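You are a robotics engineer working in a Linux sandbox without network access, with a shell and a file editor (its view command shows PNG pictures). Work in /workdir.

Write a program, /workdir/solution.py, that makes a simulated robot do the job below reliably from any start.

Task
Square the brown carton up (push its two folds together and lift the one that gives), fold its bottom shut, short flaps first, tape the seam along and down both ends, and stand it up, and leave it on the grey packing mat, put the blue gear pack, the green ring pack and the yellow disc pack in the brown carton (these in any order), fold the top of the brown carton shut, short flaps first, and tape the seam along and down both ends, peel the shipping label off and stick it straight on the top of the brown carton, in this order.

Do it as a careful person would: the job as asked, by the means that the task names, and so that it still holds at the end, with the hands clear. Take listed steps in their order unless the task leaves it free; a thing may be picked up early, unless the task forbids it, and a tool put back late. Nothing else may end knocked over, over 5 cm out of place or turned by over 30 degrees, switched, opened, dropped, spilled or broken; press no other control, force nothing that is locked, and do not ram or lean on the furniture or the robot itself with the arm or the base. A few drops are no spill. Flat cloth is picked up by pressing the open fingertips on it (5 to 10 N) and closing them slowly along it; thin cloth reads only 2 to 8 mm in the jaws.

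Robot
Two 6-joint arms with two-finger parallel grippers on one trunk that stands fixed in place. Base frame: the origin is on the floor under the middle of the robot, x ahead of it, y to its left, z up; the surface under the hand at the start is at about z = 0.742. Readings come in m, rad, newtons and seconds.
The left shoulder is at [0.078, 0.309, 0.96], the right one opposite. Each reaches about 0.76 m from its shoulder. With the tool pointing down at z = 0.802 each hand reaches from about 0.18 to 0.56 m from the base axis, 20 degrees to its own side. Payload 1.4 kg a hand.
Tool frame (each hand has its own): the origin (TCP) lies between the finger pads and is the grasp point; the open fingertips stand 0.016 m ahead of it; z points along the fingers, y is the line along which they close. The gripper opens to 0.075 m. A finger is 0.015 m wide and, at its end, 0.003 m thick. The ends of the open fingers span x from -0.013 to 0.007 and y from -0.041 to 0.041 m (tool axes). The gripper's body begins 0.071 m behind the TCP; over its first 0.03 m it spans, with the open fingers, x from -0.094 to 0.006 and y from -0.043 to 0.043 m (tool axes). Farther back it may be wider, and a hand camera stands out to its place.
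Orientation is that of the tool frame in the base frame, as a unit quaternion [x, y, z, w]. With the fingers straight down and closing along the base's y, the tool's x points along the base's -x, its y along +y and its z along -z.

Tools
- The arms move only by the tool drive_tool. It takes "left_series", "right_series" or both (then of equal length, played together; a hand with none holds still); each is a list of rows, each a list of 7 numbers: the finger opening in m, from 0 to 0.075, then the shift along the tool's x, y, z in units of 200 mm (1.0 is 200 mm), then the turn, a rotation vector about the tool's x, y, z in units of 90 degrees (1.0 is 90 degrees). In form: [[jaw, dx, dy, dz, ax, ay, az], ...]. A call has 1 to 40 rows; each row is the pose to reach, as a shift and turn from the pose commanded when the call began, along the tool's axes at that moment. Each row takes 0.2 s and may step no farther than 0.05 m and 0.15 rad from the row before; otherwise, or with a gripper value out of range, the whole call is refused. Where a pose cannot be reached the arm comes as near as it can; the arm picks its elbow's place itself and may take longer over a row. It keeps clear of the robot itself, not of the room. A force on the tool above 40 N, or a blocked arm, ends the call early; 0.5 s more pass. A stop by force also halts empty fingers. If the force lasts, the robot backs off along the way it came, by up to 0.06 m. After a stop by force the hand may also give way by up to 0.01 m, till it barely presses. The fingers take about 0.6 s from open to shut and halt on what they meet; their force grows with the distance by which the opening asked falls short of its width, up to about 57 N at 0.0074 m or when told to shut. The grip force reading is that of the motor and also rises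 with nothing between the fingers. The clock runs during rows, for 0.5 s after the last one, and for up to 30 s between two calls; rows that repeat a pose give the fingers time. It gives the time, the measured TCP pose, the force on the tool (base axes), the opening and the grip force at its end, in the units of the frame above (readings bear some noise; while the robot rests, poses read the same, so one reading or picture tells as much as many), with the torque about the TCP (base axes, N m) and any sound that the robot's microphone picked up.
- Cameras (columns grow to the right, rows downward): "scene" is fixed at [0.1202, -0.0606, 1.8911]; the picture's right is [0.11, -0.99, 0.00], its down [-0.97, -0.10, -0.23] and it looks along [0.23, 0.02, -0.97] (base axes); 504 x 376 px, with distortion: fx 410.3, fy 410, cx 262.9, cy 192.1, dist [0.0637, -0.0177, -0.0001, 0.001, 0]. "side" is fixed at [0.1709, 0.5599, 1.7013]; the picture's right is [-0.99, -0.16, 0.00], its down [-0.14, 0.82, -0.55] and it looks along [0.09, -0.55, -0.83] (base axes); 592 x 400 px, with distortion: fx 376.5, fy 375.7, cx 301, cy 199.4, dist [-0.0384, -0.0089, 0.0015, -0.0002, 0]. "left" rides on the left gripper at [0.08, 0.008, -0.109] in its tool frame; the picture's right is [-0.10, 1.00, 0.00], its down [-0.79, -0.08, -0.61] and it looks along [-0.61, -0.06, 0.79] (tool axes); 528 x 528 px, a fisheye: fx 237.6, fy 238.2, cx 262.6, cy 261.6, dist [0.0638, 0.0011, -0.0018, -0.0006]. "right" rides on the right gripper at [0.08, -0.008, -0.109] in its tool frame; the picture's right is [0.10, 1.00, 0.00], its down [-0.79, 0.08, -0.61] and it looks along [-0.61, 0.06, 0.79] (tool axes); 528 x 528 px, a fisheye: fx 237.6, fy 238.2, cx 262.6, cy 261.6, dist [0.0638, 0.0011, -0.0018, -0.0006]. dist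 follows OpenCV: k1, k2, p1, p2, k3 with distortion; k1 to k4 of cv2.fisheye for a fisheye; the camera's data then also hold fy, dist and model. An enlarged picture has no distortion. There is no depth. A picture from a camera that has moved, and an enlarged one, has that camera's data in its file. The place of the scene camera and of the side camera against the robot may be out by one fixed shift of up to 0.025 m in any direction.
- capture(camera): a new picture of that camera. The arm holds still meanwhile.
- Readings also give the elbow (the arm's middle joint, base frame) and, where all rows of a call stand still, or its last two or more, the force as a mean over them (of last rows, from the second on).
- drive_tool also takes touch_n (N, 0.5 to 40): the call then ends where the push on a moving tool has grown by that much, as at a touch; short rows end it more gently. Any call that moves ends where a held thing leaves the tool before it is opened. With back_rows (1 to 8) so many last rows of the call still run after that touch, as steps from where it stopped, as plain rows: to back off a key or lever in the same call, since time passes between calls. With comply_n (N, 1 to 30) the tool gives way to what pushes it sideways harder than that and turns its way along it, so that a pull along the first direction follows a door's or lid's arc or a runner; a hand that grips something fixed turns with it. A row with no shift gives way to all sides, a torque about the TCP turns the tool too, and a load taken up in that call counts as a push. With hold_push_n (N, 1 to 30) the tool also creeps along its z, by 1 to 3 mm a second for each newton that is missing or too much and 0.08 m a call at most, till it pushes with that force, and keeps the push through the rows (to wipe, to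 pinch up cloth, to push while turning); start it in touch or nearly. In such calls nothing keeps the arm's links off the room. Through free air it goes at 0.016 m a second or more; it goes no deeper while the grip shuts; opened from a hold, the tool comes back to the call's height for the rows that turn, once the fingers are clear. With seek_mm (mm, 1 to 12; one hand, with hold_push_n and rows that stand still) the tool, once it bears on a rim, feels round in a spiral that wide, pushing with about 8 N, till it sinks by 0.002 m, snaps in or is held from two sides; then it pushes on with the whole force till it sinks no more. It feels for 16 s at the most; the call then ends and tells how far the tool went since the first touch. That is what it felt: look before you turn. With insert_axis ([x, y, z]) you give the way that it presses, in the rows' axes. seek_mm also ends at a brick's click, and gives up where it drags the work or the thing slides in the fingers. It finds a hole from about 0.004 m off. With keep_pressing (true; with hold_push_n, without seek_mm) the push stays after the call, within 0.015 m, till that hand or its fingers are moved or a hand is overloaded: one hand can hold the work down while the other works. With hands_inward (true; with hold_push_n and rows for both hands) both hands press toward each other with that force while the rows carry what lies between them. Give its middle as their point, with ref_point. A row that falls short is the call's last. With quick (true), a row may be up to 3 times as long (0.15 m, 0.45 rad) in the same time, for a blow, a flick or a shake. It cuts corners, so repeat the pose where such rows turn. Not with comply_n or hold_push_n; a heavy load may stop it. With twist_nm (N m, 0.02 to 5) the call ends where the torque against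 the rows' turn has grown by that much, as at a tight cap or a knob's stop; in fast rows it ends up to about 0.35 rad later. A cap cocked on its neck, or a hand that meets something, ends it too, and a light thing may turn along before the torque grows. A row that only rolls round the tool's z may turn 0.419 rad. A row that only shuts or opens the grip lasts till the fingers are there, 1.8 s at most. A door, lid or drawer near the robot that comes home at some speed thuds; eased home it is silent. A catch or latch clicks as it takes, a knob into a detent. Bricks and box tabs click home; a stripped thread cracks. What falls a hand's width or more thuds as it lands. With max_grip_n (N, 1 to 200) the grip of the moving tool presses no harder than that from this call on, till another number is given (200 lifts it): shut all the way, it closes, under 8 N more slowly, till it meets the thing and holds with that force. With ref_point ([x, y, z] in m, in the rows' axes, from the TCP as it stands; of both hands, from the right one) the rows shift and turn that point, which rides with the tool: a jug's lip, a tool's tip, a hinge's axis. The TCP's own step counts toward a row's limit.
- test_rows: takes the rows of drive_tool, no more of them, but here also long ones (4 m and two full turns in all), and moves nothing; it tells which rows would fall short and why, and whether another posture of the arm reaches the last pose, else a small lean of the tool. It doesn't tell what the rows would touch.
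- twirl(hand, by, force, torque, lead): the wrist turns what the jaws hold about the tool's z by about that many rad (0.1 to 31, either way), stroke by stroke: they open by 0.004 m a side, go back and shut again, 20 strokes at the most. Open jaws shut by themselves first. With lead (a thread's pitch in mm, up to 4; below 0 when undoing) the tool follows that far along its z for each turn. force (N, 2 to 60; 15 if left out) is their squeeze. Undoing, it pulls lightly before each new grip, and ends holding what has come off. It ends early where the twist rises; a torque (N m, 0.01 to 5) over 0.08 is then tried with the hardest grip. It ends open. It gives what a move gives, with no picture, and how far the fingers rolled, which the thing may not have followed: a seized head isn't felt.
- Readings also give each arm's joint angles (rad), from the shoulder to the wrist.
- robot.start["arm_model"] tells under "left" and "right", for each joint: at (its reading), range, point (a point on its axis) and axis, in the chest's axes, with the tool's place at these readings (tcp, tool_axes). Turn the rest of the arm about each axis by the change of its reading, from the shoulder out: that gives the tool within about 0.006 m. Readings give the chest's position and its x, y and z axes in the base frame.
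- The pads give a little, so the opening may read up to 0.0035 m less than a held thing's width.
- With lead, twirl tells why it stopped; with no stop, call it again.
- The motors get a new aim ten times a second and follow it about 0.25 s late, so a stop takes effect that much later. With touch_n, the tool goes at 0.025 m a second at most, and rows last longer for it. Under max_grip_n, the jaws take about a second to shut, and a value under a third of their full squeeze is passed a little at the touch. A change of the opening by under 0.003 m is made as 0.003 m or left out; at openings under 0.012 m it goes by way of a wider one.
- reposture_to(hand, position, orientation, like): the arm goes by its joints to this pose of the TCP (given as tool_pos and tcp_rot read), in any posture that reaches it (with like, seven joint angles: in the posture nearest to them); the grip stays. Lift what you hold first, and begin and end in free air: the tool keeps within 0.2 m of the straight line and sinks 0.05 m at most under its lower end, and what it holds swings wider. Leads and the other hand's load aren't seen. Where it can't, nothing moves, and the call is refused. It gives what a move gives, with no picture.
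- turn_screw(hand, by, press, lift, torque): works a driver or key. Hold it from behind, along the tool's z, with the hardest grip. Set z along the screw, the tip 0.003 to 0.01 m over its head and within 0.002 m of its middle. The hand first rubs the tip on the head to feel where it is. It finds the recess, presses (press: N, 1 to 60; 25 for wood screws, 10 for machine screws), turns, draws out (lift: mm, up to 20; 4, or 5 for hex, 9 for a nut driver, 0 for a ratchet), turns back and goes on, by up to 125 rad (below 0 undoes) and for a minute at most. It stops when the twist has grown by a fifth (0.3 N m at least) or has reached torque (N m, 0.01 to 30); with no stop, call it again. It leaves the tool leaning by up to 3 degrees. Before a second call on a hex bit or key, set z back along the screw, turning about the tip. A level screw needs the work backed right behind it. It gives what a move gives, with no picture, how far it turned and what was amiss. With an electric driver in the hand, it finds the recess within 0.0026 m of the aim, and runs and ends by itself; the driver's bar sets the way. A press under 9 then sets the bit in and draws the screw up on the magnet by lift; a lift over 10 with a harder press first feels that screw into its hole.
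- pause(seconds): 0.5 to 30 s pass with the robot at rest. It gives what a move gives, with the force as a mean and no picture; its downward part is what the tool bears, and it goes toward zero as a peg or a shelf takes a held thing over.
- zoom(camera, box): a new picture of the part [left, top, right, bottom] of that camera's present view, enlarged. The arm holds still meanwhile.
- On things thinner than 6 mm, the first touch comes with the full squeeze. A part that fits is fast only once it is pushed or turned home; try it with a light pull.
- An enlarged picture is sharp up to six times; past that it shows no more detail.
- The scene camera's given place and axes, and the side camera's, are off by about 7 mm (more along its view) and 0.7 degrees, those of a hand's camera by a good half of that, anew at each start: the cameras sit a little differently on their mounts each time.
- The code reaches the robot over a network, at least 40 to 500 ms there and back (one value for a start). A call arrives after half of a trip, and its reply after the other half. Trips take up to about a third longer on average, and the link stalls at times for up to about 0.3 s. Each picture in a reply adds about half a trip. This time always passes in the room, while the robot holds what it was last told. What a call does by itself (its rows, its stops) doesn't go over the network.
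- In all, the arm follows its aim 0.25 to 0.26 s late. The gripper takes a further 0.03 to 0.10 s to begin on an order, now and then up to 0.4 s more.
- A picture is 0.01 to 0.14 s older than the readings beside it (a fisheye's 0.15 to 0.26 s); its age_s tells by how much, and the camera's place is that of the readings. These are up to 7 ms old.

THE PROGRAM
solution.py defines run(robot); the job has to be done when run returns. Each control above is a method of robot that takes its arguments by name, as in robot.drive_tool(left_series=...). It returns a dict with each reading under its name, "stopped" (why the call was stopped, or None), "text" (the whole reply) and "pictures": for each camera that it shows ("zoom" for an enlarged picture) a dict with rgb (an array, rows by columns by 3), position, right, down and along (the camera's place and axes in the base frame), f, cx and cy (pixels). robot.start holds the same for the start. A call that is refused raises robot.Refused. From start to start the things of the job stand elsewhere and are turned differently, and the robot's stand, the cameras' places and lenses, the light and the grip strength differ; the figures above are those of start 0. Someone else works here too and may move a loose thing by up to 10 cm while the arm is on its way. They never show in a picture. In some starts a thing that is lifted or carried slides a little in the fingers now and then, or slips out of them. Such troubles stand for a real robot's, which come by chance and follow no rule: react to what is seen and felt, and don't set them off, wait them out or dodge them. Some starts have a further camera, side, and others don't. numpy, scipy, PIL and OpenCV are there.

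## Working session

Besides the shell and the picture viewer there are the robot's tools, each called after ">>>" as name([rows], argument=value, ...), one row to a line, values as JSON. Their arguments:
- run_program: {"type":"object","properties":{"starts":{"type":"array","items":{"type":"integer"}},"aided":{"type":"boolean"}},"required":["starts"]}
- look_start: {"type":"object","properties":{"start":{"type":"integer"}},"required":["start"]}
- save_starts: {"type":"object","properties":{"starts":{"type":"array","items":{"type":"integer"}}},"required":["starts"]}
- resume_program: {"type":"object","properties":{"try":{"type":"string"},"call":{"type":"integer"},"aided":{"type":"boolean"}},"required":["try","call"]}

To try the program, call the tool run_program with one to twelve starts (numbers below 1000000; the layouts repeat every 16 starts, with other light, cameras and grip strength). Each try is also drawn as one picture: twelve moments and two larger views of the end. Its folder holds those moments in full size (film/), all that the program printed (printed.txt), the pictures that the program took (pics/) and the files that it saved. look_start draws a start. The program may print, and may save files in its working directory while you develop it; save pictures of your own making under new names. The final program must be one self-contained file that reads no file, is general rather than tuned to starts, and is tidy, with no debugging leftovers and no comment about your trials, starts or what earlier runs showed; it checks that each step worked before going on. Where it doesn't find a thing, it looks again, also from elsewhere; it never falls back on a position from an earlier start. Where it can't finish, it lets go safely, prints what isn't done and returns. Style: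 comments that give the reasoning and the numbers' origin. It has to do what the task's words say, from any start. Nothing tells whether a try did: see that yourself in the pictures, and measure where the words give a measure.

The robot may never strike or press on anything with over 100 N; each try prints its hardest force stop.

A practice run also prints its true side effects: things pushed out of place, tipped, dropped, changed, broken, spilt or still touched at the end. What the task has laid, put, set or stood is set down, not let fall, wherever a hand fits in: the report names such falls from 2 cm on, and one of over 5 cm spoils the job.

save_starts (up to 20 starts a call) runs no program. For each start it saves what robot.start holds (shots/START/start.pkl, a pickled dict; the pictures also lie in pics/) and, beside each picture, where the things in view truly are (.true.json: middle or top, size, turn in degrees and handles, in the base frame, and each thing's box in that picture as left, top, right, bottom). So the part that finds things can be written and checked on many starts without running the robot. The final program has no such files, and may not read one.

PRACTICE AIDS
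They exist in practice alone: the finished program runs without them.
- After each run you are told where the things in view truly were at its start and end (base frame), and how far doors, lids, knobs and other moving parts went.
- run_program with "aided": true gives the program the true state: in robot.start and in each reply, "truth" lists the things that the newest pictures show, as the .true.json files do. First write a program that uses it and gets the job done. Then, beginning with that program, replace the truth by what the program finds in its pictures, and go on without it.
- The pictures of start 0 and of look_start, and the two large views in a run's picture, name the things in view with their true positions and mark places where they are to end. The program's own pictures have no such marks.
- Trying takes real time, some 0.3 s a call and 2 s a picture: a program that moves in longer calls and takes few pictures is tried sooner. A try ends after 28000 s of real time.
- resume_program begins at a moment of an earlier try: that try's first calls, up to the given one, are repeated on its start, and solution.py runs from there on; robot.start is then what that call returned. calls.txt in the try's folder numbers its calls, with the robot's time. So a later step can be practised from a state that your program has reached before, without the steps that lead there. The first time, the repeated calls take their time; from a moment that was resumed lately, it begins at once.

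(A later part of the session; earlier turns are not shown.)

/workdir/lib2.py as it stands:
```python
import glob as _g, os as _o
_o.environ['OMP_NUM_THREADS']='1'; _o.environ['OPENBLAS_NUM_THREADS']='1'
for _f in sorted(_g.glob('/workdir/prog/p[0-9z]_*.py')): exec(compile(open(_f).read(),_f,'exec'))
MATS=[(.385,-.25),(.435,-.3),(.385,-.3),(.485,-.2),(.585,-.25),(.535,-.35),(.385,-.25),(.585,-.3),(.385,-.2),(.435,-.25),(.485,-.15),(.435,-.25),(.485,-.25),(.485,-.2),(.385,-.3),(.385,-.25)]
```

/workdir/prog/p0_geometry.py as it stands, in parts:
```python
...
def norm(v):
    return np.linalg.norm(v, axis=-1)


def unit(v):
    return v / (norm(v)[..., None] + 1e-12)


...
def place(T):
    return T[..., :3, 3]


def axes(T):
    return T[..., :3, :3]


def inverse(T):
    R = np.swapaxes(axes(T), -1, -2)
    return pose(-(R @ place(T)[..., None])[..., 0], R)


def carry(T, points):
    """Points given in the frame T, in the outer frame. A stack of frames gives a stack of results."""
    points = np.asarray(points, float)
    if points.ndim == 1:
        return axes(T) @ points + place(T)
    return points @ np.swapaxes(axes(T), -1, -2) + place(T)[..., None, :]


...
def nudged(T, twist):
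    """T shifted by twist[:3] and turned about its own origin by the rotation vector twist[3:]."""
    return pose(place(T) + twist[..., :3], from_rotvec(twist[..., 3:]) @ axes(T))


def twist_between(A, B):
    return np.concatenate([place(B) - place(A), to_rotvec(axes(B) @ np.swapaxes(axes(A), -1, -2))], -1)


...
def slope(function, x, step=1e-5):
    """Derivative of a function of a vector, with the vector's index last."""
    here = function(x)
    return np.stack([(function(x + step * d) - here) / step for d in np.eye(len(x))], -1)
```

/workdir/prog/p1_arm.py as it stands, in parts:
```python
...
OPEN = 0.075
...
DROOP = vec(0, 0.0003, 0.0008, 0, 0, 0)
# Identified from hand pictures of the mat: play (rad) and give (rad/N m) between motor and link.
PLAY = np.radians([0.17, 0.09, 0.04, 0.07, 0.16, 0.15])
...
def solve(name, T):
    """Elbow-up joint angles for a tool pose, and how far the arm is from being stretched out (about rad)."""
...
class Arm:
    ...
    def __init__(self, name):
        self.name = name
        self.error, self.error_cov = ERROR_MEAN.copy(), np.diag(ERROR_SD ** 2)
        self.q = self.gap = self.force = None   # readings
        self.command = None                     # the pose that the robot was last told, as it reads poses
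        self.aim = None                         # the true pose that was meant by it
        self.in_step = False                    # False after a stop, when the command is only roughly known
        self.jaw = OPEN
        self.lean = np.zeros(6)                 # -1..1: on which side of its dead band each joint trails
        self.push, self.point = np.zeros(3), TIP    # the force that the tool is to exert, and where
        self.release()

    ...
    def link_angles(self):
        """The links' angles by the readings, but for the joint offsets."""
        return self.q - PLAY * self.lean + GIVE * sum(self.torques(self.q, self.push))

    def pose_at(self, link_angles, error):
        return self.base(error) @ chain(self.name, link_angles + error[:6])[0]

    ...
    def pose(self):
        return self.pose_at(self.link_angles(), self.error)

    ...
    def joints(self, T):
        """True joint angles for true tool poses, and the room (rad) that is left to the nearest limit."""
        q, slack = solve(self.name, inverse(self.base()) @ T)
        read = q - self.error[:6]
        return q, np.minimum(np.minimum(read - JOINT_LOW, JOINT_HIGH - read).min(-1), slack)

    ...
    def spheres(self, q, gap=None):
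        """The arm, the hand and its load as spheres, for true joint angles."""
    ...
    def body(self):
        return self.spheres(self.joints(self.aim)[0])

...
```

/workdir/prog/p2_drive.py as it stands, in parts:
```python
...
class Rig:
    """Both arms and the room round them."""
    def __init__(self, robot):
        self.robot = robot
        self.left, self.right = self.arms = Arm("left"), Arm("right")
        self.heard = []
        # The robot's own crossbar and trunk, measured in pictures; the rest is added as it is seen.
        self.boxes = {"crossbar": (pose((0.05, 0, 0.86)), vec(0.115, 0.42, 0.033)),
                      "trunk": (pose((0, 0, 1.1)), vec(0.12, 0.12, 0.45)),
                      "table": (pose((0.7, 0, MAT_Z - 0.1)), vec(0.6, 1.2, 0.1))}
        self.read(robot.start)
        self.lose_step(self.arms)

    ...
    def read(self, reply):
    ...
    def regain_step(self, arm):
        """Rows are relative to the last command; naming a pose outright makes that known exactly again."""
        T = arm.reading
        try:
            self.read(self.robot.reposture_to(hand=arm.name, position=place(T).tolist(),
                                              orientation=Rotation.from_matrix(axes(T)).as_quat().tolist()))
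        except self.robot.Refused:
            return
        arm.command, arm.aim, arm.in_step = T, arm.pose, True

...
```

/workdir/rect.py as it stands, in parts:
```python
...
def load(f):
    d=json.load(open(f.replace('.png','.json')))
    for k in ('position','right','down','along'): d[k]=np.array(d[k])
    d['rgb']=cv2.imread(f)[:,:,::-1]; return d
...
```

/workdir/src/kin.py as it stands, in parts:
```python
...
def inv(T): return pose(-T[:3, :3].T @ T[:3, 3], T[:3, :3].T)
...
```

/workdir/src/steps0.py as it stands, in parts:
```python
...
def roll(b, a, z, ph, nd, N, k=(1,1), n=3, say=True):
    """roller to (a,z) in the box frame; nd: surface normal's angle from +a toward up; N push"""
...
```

View /workdir/tmp/a.png

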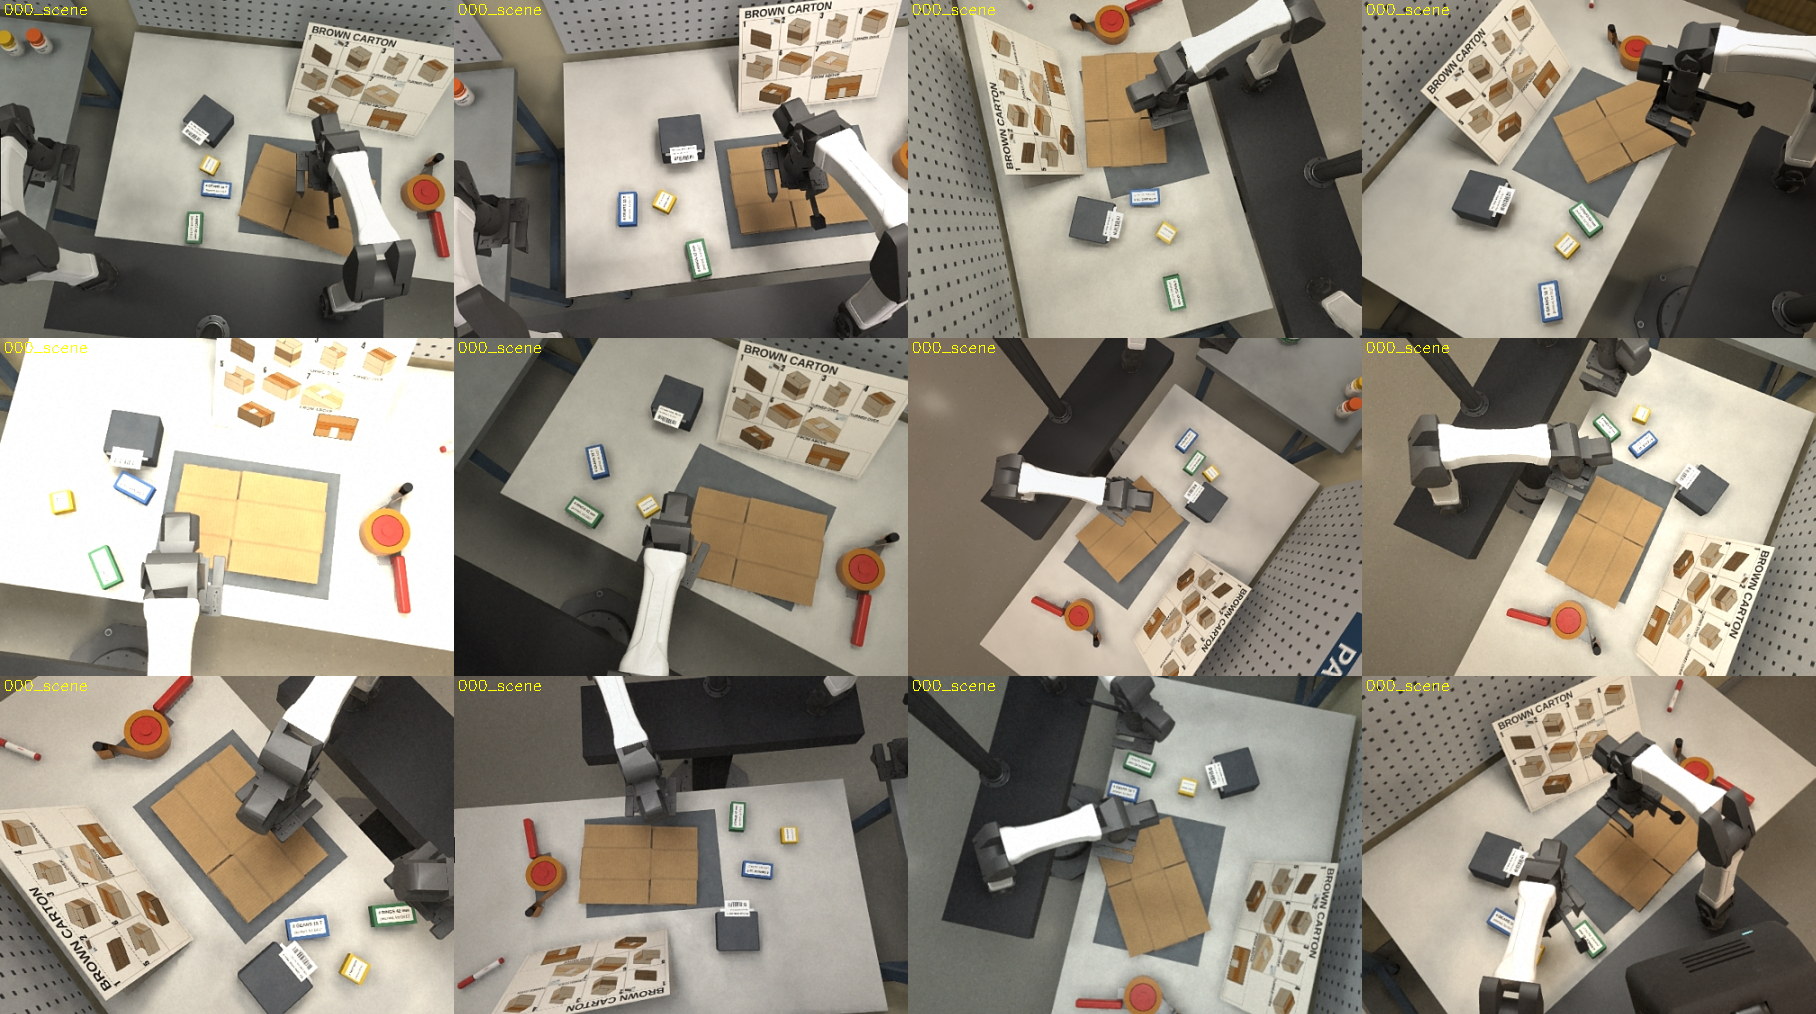

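```bash
cd /workdir && cat > prog/p3_vision.py <<'EOF'
# ---------------------------------------------------------------------------------------------------------
# Pictures, and fitting shapes to them
# ---------------------------------------------------------------------------------------------------------
# Colours are told by the logarithms of red / green and green / blue, less those of the white table. These
# keep their values through shadow, exposure and colour cast. Entries: middle and half width of the range.
COLOURS = {"card": ((0.22, 0.35), (0.10, 0.17))}
MAT_TINT = vec(-0.04, -0.05)


class View:
    """A picture of a hand's fisheye camera, and where that camera truly stood."""

    def __init__(self, picture, frame):
        self.lens, self.frame = picture, frame
        self.rgb = cv2.GaussianBlur(picture["rgb"].astype(np.float32), (0, 0), 0.6)
        self.log = np.log(cv2.GaussianBlur(self.rgb, (0, 0), 0.7) + 2)
        self.white = np.zeros(2)
        rows, columns = np.indices(self.rgb.shape[:2])
        self.shown = (np.hypot(columns - picture["cx"], rows - picture["cy"]) < 1.16 * picture["f"]).astype(np.uint8)

    def project(self, points):
        p = (points - place(self.frame)) @ axes(self.frame)
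        off_axis = norm(p[..., :2]) + 1e-12
        angle = np.minimum(np.arctan2(off_axis, p[..., 2]), 1.7)
        radius = angle * np.polyval([*self.lens["dist"][::-1], 1], angle ** 2)
        focal = vec(self.lens["f"], self.lens["fy"])
        return p[..., :2] * (radius / off_axis)[..., None] * focal + (self.lens["cx"], self.lens["cy"])

    @staticmethod
    def sample(image, pixels):
        """The image's values at any array of pixels; zero outside."""
        flat = pixels.reshape(-1, 2).astype(np.float32)
        grid = np.resize(flat, (len(flat) // 1024 + 1, 1024, 2))
        values = cv2.remap(image, grid, None, cv2.INTER_LINEAR)
        return values.reshape(-1, *image.shape[2:])[:len(flat)].reshape(pixels.shape[:-1] + image.shape[2:])

    def sees(self, points):
        return self.sample(self.shown, self.project(points)) > 0

    def hide(self, spheres):
        """Blanks an arm: its spheres, and the hulls of both fingers and of the gripper's body."""
        distance = norm(spheres[:, :3] - place(self.frame))
        pixels = self.project(spheres[:, :3]).astype(np.int32)
        for first, last in ((0, 28), (28, 56), (56, 71)):
            hull = cv2.convexHull(pixels[first:last])
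            if self.lens["f"] * 1.6 > np.ptp(hull, axis=0).max() or distance[first:last].max() < 0.25:
                cv2.fillConvexPoly(self.shown, hull, 0)
        for pixel, radius, away in zip(pixels, spheres[:, 3] + 0.004, distance):
            if away > 0.09:     # nearer ones are the camera and its stalk
                cv2.circle(self.shown, pixel.tolist(), int(self.lens["f"] * radius / away) + 2, 0, -1)

    def tint(self, log):
        return -np.diff(log, axis=-1) - self.white

    def coloured(self, log, colour):
        middle, spread = COLOURS[colour]
        return (np.abs(self.tint(log) - middle) < spread).all(-1) & (log.max(-1) > math.log(22))

    def edges(self, points, along, outward, reach, accept):
        """Searches across the image of each edge point, `reach` pixels either way, for the nearest strong step
        whose colours inside and outside pass `accept`. Gives pixels, normals, and which were found."""
        pixels = self.project(points)
        tangent = unit(self.project(points + 0.001 * along) - pixels)
        normal = tangent[:, ::-1] * (-1, 1)
        normal *= np.sign(((self.project(points + 0.001 * outward) - pixels) * normal).sum(1))[:, None]
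        offsets = np.arange(-reach - 3, reach + 3.1, 0.5)
        line = pixels[:, None] + offsets[:, None] * normal[:, None]
        rgb = sum(self.sample(self.rgb, line + k * tangent[:, None]) for k in (-1.5, 0, 1.5)) / 3
        log, shown = np.log(rgb + 2), self.sample(self.shown, line) > 0
        size = norm(rgb[:, 4:] - rgb[:, :-4])[:, 3:-3]
        before, here, after = size[:, :-2], size[:, 1:-1], size[:, 2:]
        contrast = here / (norm(rgb[:, 6:-6]) + 20)
        good = (here > before) & (here >= after) & (contrast > 0.04) & shown[:, :-12] & shown[:, 12:]
        good &= accept(log[:, 1:-11], log[:, 11:-1])
        score = good * np.minimum(contrast, 0.15) * np.exp(-(offsets[6:-6] / reach) ** 2)
        pick = np.arange(len(points)), score.argmax(1)
        peak = (before[pick] - after[pick]) / (before[pick] - 2 * here[pick] + after[pick] - 1e-6)
        found = offsets[6:-6][pick[1]] + 0.25 * np.clip(peak, -1, 1)
        return pixels + found[:, None] * normal, normal, good[pick]


def search(score, mean, cov, counts, rng):
    """Cross-entropy search: draws guesses, keeps the best tenth and draws again round those."""
    best, spread = np.array([mean], float), cov
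    for count in counts:
        guesses = best[rng.integers(0, len(best), count)] + rng.multivariate_normal(0 * mean, spread, count)
        guesses = np.vstack([best, guesses])
        doubt = ((guesses - mean) @ np.linalg.inv(cov) * (guesses - mean)).sum(1)
        best = guesses[np.argsort(0.002 * doubt - score(guesses))[:max(count // 25, 4)]]
        spread = 0.25 * spread + 0.3 * np.cov(best.T).reshape(cov.shape) * (len(best) > len(mean))
    return best[0]


def refine(views, frames, outline, x, mean, cov, reaches):
    """Fits the parameters x of a shape to edges, with shrinking reach (pixels). frames(x) gives the poses of its
    parts; outline(view, frames) its edge points in that view: part, place, direction and outward normal in the
    part's frame, and the test of their colours. Gives x, its covariance, and the share of points that fit."""
    prior = np.linalg.inv(cov)
    for reach in reaches:
        matches, expected, now = [], 0, frames(x)
        for view in views:
            part, local, along, outward, accept = outline(view, now)
            points = np.einsum("nij,nj->ni", axes(now)[part], local) + place(now)[part]
            along, outward = (np.einsum("nij,nj->ni", axes(now)[part], d) for d in (along, outward))
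            pixels, normal, found = view.edges(points, along, outward, reach, accept)
            matches.append((view, part[found], local[found], pixels[found], normal[found]))
            expected += view.sees(points).sum()

        def misses(guess):
            T = frames(guess)
            return np.concatenate([
                ((view.project(np.einsum("nij,nj->ni", axes(T)[part], local) + place(T)[part]) - pixels)
                 * normal).sum(1) for view, part, local, pixels, normal in matches])

        J, miss, scale = slope(misses, x), misses(x), max(0.25 * reach, 0.6)
        step = np.zeros(len(x))
        for _ in range(5):
            # Neighbouring points err alike, so each counts as if it were some times less sure.
            weight = 1 / (1 + ((miss + J @ step) / scale) ** 2) ** 2 / (1.5 * scale) ** 2
            information = J.T @ (J * weight[:, None]) + prior
            step = -np.linalg.solve(information, J.T @ (weight * miss) + prior @ (x - mean))
        x = x + step
    return x, np.linalg.inv(information), (np.abs(misses(x)) < 1.2).sum() / max(expected, 30)


def polygon(corners, spacing, closed=True):
    """Points along a line of corners, with its direction there."""
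    corners = np.array(corners, float)
    points, along = [], []
    for a, b in zip(corners, np.roll(corners, -1, 0)[:len(corners) - (not closed)]):
        count = max(int(norm(b - a) / spacing), 2)
        points += list(np.linspace(a, b, count + 2)[1:-1])
        along += [unit(b - a)] * count
    return np.array(points), np.array(along)


# ---------------------------------------------------------------------------------------------------------
# Calibration by the mat's outline and by the fingers' own outline
# ---------------------------------------------------------------------------------------------------------
MAT_Z, TABLE_Z = 0.742, 0.740
MAT_HALF = vec(0.16, 0.215, 0.001)      # measured in pictures
MAT_POINTS, MAT_ALONG = polygon([MAT_HALF * (i, j, 0) for i, j in ((1, 1), (-1, 1), (-1, -1), (1, -1))], 0.008)
MAT_OUTWARD = np.cross(MAT_ALONG, Z)
# What the arm's model leaves unexplained in one picture (m, rad).
PICTURE_SD = np.r_[np.full(3, 0.0007), np.radians([0.15] * 3)]


def mat_to_table(inside, outside):
    """The table is about e^0.65 times as bright as the mat, alike in all three colours."""
    step = outside - inside
    return (step.min(-1) > 0.3) & (step.max(-1) < 1.0) & (np.ptp(step, axis=-1) < 0.22)


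def mat_likeness(view, mats, width):
    """For a stack of mat poses: the share of the outline that has mat just inside and table just outside."""
    inside, outside = (view.project(carry(mats, MAT_POINTS[::3] + MAT_OUTWARD[::3] * w)) for w in (-width, width))
    shown = view.sample(view.shown, inside) * view.sample(view.shown, outside)
    return (mat_to_table(view.sample(view.log, inside), view.sample(view.log, outside)) * shown).mean(-1)


def fit_mat(view, mat, cov):
    """The twist by which the camera stood off view.frame, given its covariance; and how well the mat fits."""
    def seen_as(twist):
        return view.frame @ inverse(nudged(view.frame, twist)) @ mat

    def outline(*_):
        return np.zeros(len(MAT_POINTS), int), MAT_POINTS, MAT_ALONG, MAT_OUTWARD, mat_to_table

    none = np.zeros(6)
    doubt = np.percentile(norm(slope(lambda t: view.project(carry(seen_as(t), MAT_POINTS)), none)
                               @ np.linalg.cholesky(cov)).max(1), 75)
    guess = none
    if doubt > 2.5:     # pixels
        guess = search(lambda t: sum(mat_likeness(view, seen_as(t), w) for w in (0.005, 0.012, 0.025)),
                       none, cov, (3000, 800, 800, 800, 800), np.random.default_rng(0))
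    return refine([view], lambda t: seen_as(t)[None], outline, guess, none, cov, (7, 5, 3, 2))


def learn(arm, J, cov, change, cov_after):
    """Passes what was learnt about a quantity (slope J by the arm's errors) on to these errors."""
    gain = arm.error_cov @ J.T @ np.linalg.inv(cov)
    arm.error = arm.error + gain @ change
    arm.error_cov = arm.error_cov - gain @ (cov - cov_after) @ gain.T


def camera_model(arm, picture):
    """The camera's true pose as a function of the arm's errors."""
    given = pose(picture["position"], np.transpose([picture["right"], picture["down"], picture["along"]]))
    mount, angles = inverse(arm.reading) @ given, arm.link_angles()
    return lambda error: arm.pose_at(angles, error) @ nudged(mount, error[12:])


def take_view(rig, arm):
    """A picture of this hand. Where the mat shows, it corrects the camera's pose and the arm's model."""
    picture = rig.read(rig.robot.capture(camera=arm.name))["pictures"][arm.name]
    camera = camera_model(arm, picture)
    view = View(picture, camera(arm.error))
    view.fit = 0
    for each in rig.arms:
        view.hide(each.spheres(each.joints(each.pose)[0], each.gap))
    if rig.mat is not None:
        J = slope(lambda error: twist_between(view.frame, camera(error)), arm.error)
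        loaded = norm(arm.push) + 9.81 * arm.mass
        cov = J @ arm.error_cov @ J.T + np.diag((PICTURE_SD * (1 + loaded / 2)) ** 2)
        twist, cov_after, view.fit = fit_mat(view, rig.mat, cov)
        if view.fit > 0.25 and twist @ np.linalg.solve(cov, twist) < 50:
            learn(arm, J, cov, twist, cov_after)
            view.frame = nudged(view.frame, twist)
            inside, outside = (view.sample(view.log, view.project(carry(rig.mat, MAT_POINTS + MAT_OUTWARD * w)))
                               for w in (-0.005, 0.005))
            good = mat_to_table(inside, outside)
            if good.sum() > 25:
                arm.tints.append(np.median(view.tint(inside[good]), 0) - MAT_TINT)
    if arm.tints:
        view.white = np.median(arm.tints, 0)
    return view


EOF
python3 - <<'EOF'
import re
s=open('/workdir/prog/p1_arm.py').read()
s=s.replace("        self.jaw = OPEN\n","        self.jaw = OPEN\n        self.tints = []                         # the colour cast of its camera, picture by picture\n")
s=s.replace("self.q = self.gap = self.force = None   # readings","self.reading = self.q = self.gap = self.force = None")
open('/workdir/prog/p1_arm.py','w').write(s)
s=open('/workdir/prog/p2_drive.py').read()
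s=s.replace("        self.heard = []\n","        self.heard, self.mat = [], None\n")
open('/workdir/prog/p2_drive.py','w').write(s)
EOF
cat > cal/replay.py <<'EOF'
exec(open('/workdir/lib2.py').read())
import sys,time
class Fake:
    class Refused(Exception): pass
    def __init__(s): s.start=dict(left_tool_pos=[.27,.45,.97],right_tool_pos=[.22,-.52,.97],**{h+k:v for h in('left','right') for k,v in(('_tcp_rot',[0,1,0,0]),('_finger_gap',.075),('_ft_force',[0,0,0]))}); s.r0=dict(s.start)
    def set(s,e):
        h=e['h']; s.r=dict(s.r0,pictures={h:e['pic']}); s.r[h+'_tool_pos']=place(e['T']); s.r[h+'_tcp_rot']=Rotation.from_matrix(axes(e['T'])).as_quat(); s.r[h+'_finger_gap']=e['gap']
    def capture(s,camera): return s.r
def overlay(v,pts=(),sc=.6):
    o=np.ascontiguousarray(v.lens['rgb'][...,::-1]).copy(); o[v.shown==0]=o[v.shown==0]//2+np.uint8([60,0,60])
    for P,c in pts:
        for p in v.project(P): cv2.circle(o,(int(round(p[0])),int(round(p[1]))),1,c,-1)
    return cv2.resize(o,None,fx=sc,fy=sc,interpolation=cv2.INTER_AREA)
def sheet(ims,cols,f='/workdir/tmp/a.png'):
    ims=ims+[0*ims[0]]*(-len(ims)%cols); cv2.imwrite(f,np.vstack([np.hstack(ims[i:i+cols]) for i in range(0,len(ims),cols)]))
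EOF
cat > cal/t1.py <<'EOF'
exec(open('/workdir/cal/replay.py').read())
ims=[]; res={}
for s in (3,5,8):
    d=pickle.load(open('runs/059_start%d/data.pkl'%s,'rb')); f=Fake(); rig=Rig(f); rig.mat=pose(d['truth']['grey packing mat']['top']); line={}
    for i,e in enumerate(d['data']):
        f.set(e); arm=getattr(rig,e['h']); arm.lean=e['fr']; rig.read(f.r); before=camera_model(arm,e['pic'])(arm.error); t=time.time(); v=take_view(rig,arm)
        tw=twist_between(before,v.frame); line.setdefault(e['h'],[]).append('%.2f/%.0f/%.1f'%(v.fit,norm(tw[:3])*1e3,np.degrees(norm(tw[3:]))))
        if s==3 and i%24<6: ims.append(overlay(v,[(carry(rig.mat,MAT_POINTS),(0,255,0))]))
    for a in rig.arms: print(s,a.name,' '.join(line[a.name]),'\n   ',np.degrees(a.error[:6]).round(1),(a.error[6:9]*1e3).round(),np.degrees(a.error[9:12]).round(2),(a.error[12:15]*1e3).round(1),np.degrees(a.error[15:]).round(1),np.median(a.tints,0),np.std(a.tints,0)); res[s,a.name]=(a.error,a.error_cov)
pickle.dump(res,open('cal/err.pkl','wb')); sheet(ims,6)
EOF
time python3 cal/t1.py
```

```text
3 left 0.61/9/0.8 0.59/5/0.2 0.73/2/0.4 0.41/0/0.1 0.94/2/0.4 0.71/1/0.1 0.84/0/0.0 0.77/1/0.2 0.78/1/0.1 0.70/1/0.1 0.81/2/0.2 0.78/0/0.2 0.55/0/0.1 0.74/0/0.1 0.68/0/0.0 0.83/1/0.2 0.58/0/0.1 0.74/0/0.1 0.68/0/0.1 0.80/0/0.1 0.59/1/0.1 0.78/1/0.1 0.73/1/0.1 0.73/1/0.1 
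    [-0.   0.3 -0.3  0.  -0.1 -0.7] [-2. -2. -1.] [ 0.1  -1.04  0.1 ] [-5.1  5.8  3.1] [-0.3  0.1 -0.1] [0.0258 0.0928] [0.0025 0.0039]
3 right 0.83/13/2.6 0.71/8/0.4 0.74/1/0.2 0.67/3/0.1 0.81/1/0.1 0.72/0/0.1 0.78/0/0.1 0.61/0/0.2 0.69/0/0.1 0.81/0/0.0 0.62/0/0.1 0.70/1/0.2 0.73/1/0.2 0.76/0/0.0 0.71/1/0.1 0.62/1/0.1 0.75/1/0.1 0.74/1/0.0 0.69/0/0.1 0.83/0/0.1 0.68/1/0.1 0.79/0/0.2 0.75/0/0.1 0.82/1/0.1 
    [-0.  -0.4 -0.1 -1.6 -0.4  1.4] [-7. -1. -0.] [-0.01 -0.35 -0.03] [ 5.1  2.4 -3.1] [-0.3  0.1 -0. ] [-0.0024  0.0786] [0.0014 0.0029]
5 left 0.87/13/3.0 0.71/3/0.8 0.94/3/0.3 0.78/3/0.3 0.98/1/0.2 0.77/0/0.2 0.73/1/0.1 0.99/1/0.2 0.98/1/0.2 0.86/0/0.1 0.88/0/0.2 0.89/1/0.1 0.88/1/0.1 0.47/0/0.1 0.92/1/0.2 0.74/0/0.1 0.70/0/0.1 0.89/1/0.1 0.77/1/0.1 0.75/0/0.1 0.97/1/0.2 0.65/1/0.1 0.78/1/0.1 0.76/1/0.2 
    [-0.   0.3  0.   2.3 -1.3 -0.6] [ 9.  2. -4.] [ 0.14 -1.35  0.15] [-5.2  0.1  6.4] [-0.   0.6  0. ] [0.0684 0.1054] [0.0018 0.0034]
5 right 0.97/8/3.8 0.98/3/0.6 0.81/2/0.1 0.89/3/0.1 1.00/1/0.1 0.97/1/0.1 0.99/1/0.1 0.92/0/0.0 1.00/0/0.2 1.00/0/0.1 0.98/0/0.1 0.92/1/0.1 0.74/1/0.1 0.98/0/0.1 0.98/1/0.1 0.99/0/0.1 0.98/1/0.1 0.99/0/0.0 0.98/0/0.0 0.98/0/0.0 0.99/0/0.1 0.97/1/0.1 0.96/0/0.1 0.79/0/0.1 
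    [ 0.  -0.   0.  -0.   0.2 -3.6] [-0.  1. -1.] [-0.01 -0.85  0.09] [ 3.8  0.3 -6.7] [ 0.1  0.2 -0.2] [0.0977 0.1293] [0.0036 0.0042]
8 left 0.93/6/1.7 0.98/3/0.7 0.96/1/0.3 0.61/1/0.0 0.86/1/0.1 0.95/0/0.1 0.76/1/0.2 0.86/0/0.1 0.87/1/0.1 0.89/0/0.1 0.81/1/0.1 0.97/1/0.1 0.99/1/0.2 0.90/0/0.1 1.00/0/0.1 0.91/0/0.1 0.75/0/0.1 0.89/1/0.2 0.99/0/0.1 0.62/0/0.0 0.79/0/0.1 0.77/0/0.1 0.88/0/0.0 0.86/1/0.1 
    [ 0.   0.2  0.2  1.3  0.7 -0.8] [ 7. -0. -1.] [-0.05 -1.04 -0.18] [ 3.3  0.1 -1.2] [-0.  0.  0.] [0.0654 0.0466] [0.0032 0.0037]
8 right 1.00/15/4.2 0.96/6/0.7 0.98/2/0.1 0.98/4/0.1 1.00/1/0.1 0.96/1/0.2 0.99/0/0.1 0.90/0/0.1 0.98/0/0.1 0.77/0/0.1 0.99/0/0.1 0.97/1/0.1 0.99/0/0.1 0.97/1/0.2 1.00/0/0.1 0.96/1/0.1 1.01/1/0.0 0.99/1/0.0 0.96/0/0.0 0.91/1/0.1 0.96/0/0.1 0.83/1/0.2 0.96/1/0.1 0.99/0/0.1 
    [-0.1 -0.1  0.1  4.1 -2.7  0.5] [17. -3. -5.] [-0.04 -0.81 -0.58] [ 0.3 -0.4 -3.1] [-0. -0.  0.] [0.0513 0.0604] [0.0033 0.0038]
real	0m11.687s
user	0m11.084s
sys	0m0.650s
```

View /workdir/tmp/a.png

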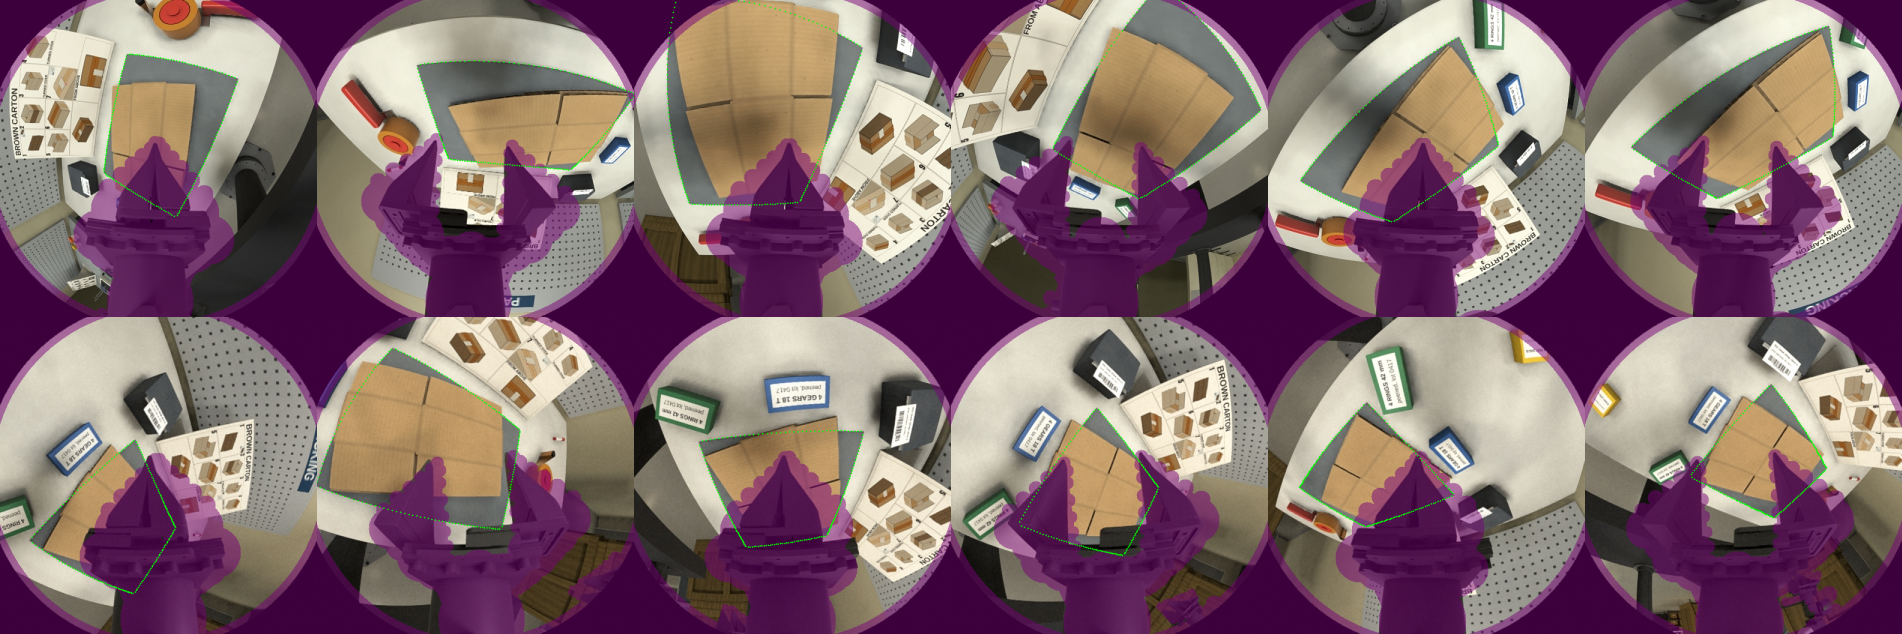

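```bash
cd /workdir && cat > cal/t2.py <<'EOF'
exec(open('/workdir/cal/replay.py').read())
from scipy.optimize import least_squares
def mount_of(pic,T): return inverse(T)@pose(pic['position'],np.transpose([pic['right'],pic['down'],pic['along']]))
err=pickle.load(open('cal/err.pkl','rb')); sets=[]
for s in (3,5,8):
    d=pickle.load(open('runs/059_start%d/data.pkl'%s,'rb'))
    for h in ('left','right'):
        E=[e for e in d['data'] if e['h']==h and e['gap']>.07]; pic=dict(E[0]['pic'],rgb=np.max([e['pic']['rgb'] for e in E[:6]],0))
        sets.append(dict(pic=pic,M=mount_of(pic,E[0]['T']),mean=err[s,h][0][12:],cov=err[s,h][1][12:,12:]*2,gap=np.mean([e['gap'] for e in E])))
for s in range(16):
    d=pickle.load(open('shots/%d/start.pkl'%s,'rb'))
    for h in ('left','right'):
        sets.append(dict(pic=d['pictures'][h],M=mount_of(d['pictures'][h],pose(d[h+'_tool_pos'],Rotation.from_quat(d[h+'_tcp_rot']).as_matrix())),mean=np.zeros(6),cov=np.diag(ERROR_SD[12:]**2),gap=d[h+'_finger_gap']))
CNT=(16,4,2,8,10)
def outline_pts(p,gap):
    c=np.array([(p[0],0,-.03),(p[1],0,.016),(p[2],0,.016),(p[2],p[3],.016),(p[4],p[5],p[6]),(p[4],p[7],-.03)])+(0,gap/2+p[8],0)
    P=np.vstack([np.linspace(a,b,n+2)[1:-1] for a,b,n in zip(c,c[1:],CNT)]); A=np.vstack([[unit(b-a)]*n for a,b,n in zip(c,c[1:],CNT)]); O=np.vstack([[o]*n for o,n in zip((-Y,-Y,Z,Y,Y),CNT)])
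    m=vec(1,-1,1); return np.vstack([P,P*m]),np.vstack([A,A*m]),np.vstack([O,O*m])
def dark(i,o): return ((o-i).min(-1)>.35)&(i.max(-1)<math.log(100))
p=vec(-.05,-.008,.006,.003,.006,.009,-.002,.023,0); p0=p.copy()
for it in range(4):
    for e in sets:
        P,A,O=outline_pts(p,e['gap']); v=View(e['pic'],e['M']); e['v']=v
        fr=lambda t:(e['M']@inverse(nudged(e['M'],t)))
        def like(t):
            T=fr(t); i,o=(v.sample(v.log,v.project(carry(T,P+O*w))) for w in (-.0012,.0012)); return np.clip((o-i).min(-1),0,.8).mean(-1)
        g=e['x'] if it else search(like,e['mean'],e['cov']+np.diag(ERROR_SD[12:]**2)*.2,(2000,500,500,500),np.random.default_rng(0))
        e['x'],e['c'],e['fit']=refine([v],lambda t:fr(t)[None],lambda *_:(np.zeros(len(P),int),P,A,O,dark),g,e['mean'],e['cov'],(5,3,3))
        T=fr(e['x']); e['obs']=v.edges(carry(T,P),A@axes(T).T,O@axes(T).T,4 if it<2 else 2,dark)
    use=[e for e in sets if e['fit']>.4 or it<1]
    def res(e,p,t):
        uv,n,ok=e['obs']; T=e['M']@inverse(nudged(e['M'],t)); r=((e['v'].project(carry(T,outline_pts(p,e['gap'])[0]))-uv)*n).sum(1)[ok]/.5
        return np.r_[r,np.linalg.solve(np.linalg.cholesky(e['cov']),t-e['mean'])]
    for k in range(3):
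        H=np.diag(1/vec(.02,.003,.0007,.001,.001,.004,.006,.006,.0005)**2); b=H@(p-p0); keep=[]
        for e in use:
            z=np.r_[p,e['x']]; f=lambda z:res(e,z[:9],z[9:]); r=f(z); J=slope(f,z,1e-6); w=1/(1+r**2/2); w[-6:]=1; Hh=J.T@(J*w[:,None]); g=J.T@(w*r); S=np.linalg.inv(Hh[9:,9:])
            H+=Hh[:9,:9]-Hh[:9,9:]@S@Hh[9:,:9]; b+=g[:9]-Hh[:9,9:]@S@g[9:]; keep.append((e,S,Hh,g))
        dp=-np.linalg.solve(H,b); p=p+dp
        for e,S,Hh,g in keep: e['x']=e['x']-S@(g[9:]+Hh[9:,:9]@dp)
    print((p*1e3).round(1),(np.sqrt(np.diag(np.linalg.inv(H)))*1e3).round(1),np.round([e['fit'] for e in sets],2))
for e in sets[:6]: print((e['mean'][:3]*1e3).round(1),(e['x'][:3]*1e3).round(1),np.degrees(e['mean'][3:]).round(2),np.degrees(e['x'][3:]).round(2))
xs=np.array([e['x'] for e in sets[6:] if e['fit']>.6]); print(len(xs),xs.mean(0)*1e3,xs.std(0)*1e3)
ims=[]
for e in sets[:6]:
    im=cv2.resize(np.ascontiguousarray(e['pic']['rgb'][200:340,150:380,::-1]),None,fx=2.7,fy=2.7,interpolation=cv2.INTER_CUBIC)
    for u in e['v'].project(carry(e['M']@inverse(nudged(e['M'],e['x'])),outline_pts(p,e['gap'])[0])): u=(u-(150,200)+.5)*2.7-.5; cv2.circle(im,(int(round(u[0])),int(round(u[1]))),1,(0,0,255),-1)
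    ims.append(im)
sheet(ims,3)
EOF
time python3 cal/t2.py
```

```text
[-37.8  -9.3   5.1   2.5   9.2   4.8 -13.5  10.8   0.5] [0.3 0.3 0.2 0.1 0.4 0.2 0.5 0.4 0.1] [0.29 0.31 0.22 0.22 0.3  0.28 0.34 0.41 0.38 0.32 0.36 0.36 0.42 0.42 0.41 0.38 0.36 0.44 0.29 0.28 0.44 0.32 0.46 0.42 0.45 0.42 0.3  0.42 0.39 0.42 0.39 0.42 0.35 0.41 0.42 0.45 0.31 0.39]
[-39.2  -8.1   5.2   2.7   7.8   6.1 -14.4  12.4   0.3] [0.3 0.3 0.2 0.1 0.3 0.1 0.4 0.2 0.1] [0.94 1.   0.96 0.99 1.   0.95 0.75 1.   0.89 0.98 0.68 0.89 0.94 0.94 0.99 0.98 1.   0.91 0.74 0.94 1.   0.95 0.98 1.   1.   0.95 0.98 0.98 0.98 0.96 0.81 1.   0.98 0.99 0.94 1.   0.84 0.88]
[-39.1  -7.8   5.2   2.8   7.7   6.  -14.2  12.6   0.3] [0.3 0.3 0.2 0.  0.3 0.1 0.4 0.3 0.1] [1.   1.   0.96 1.   1.   1.   0.76 1.   0.9  0.95 0.68 0.91 0.94 0.92 1.   0.98 1.   0.92 0.75 0.91 1.   0.96 0.99 1.   1.   0.95 1.   0.98 0.98 0.96 0.82 1.   1.   0.98 0.95 1.   0.86 0.88]
[-39.1  -7.8   5.2   2.8   7.7   6.  -14.1  12.7   0.3] [0.3 0.3 0.2 0.  0.3 0.1 0.4 0.3 0.1] [1.   1.   0.95 1.   1.   1.   0.76 1.   0.9  0.95 0.68 0.91 0.94 0.92 1.   0.98 1.   0.92 0.76 0.92 1.   0.98 0.99 1.   1.   0.95 1.   0.98 0.96 0.96 0.82 1.   1.   0.98 0.95 1.   0.86 0.88]
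[-5.1  5.8  3.1] [-5.3  7.3  2.9] [-0.35  0.14 -0.14] [-0.39  0.13  0.43]
[ 5.1  2.4 -3.1] [ 4.2  2.5 -2.9] [-0.33  0.1  -0.  ] [-0.28  0.16 -0.16]
[-5.2  0.1  6.4] [-4.7  0.8  6. ] [-0.03  0.63  0.02] [-0.05  0.59  0.2 ]
[ 3.8  0.3 -6.7] [ 4.8 -0.7 -5.9] [ 0.12  0.17 -0.15] [ 0.14  0.13 -0.42]
[ 3.3  0.1 -1.2] [ 2.2  0.3 -1.2] [-0.03  0.03  0.04] [-0.07  0.11  0.22]
[ 0.3 -0.4 -3.1] [ 0.8 -1.2 -3. ] [-0.02 -0.02  0.02] [ 0.01 -0.05 -0.39]
32 [-1.474   0.8278  0.1549 -2.1332 -0.6593 -0.3005] [3.2706 3.2762 4.2324 4.8257 4.4105 3.3464]
real	0m6.991s
user	0m5.993s
sys	0m0.982s
```

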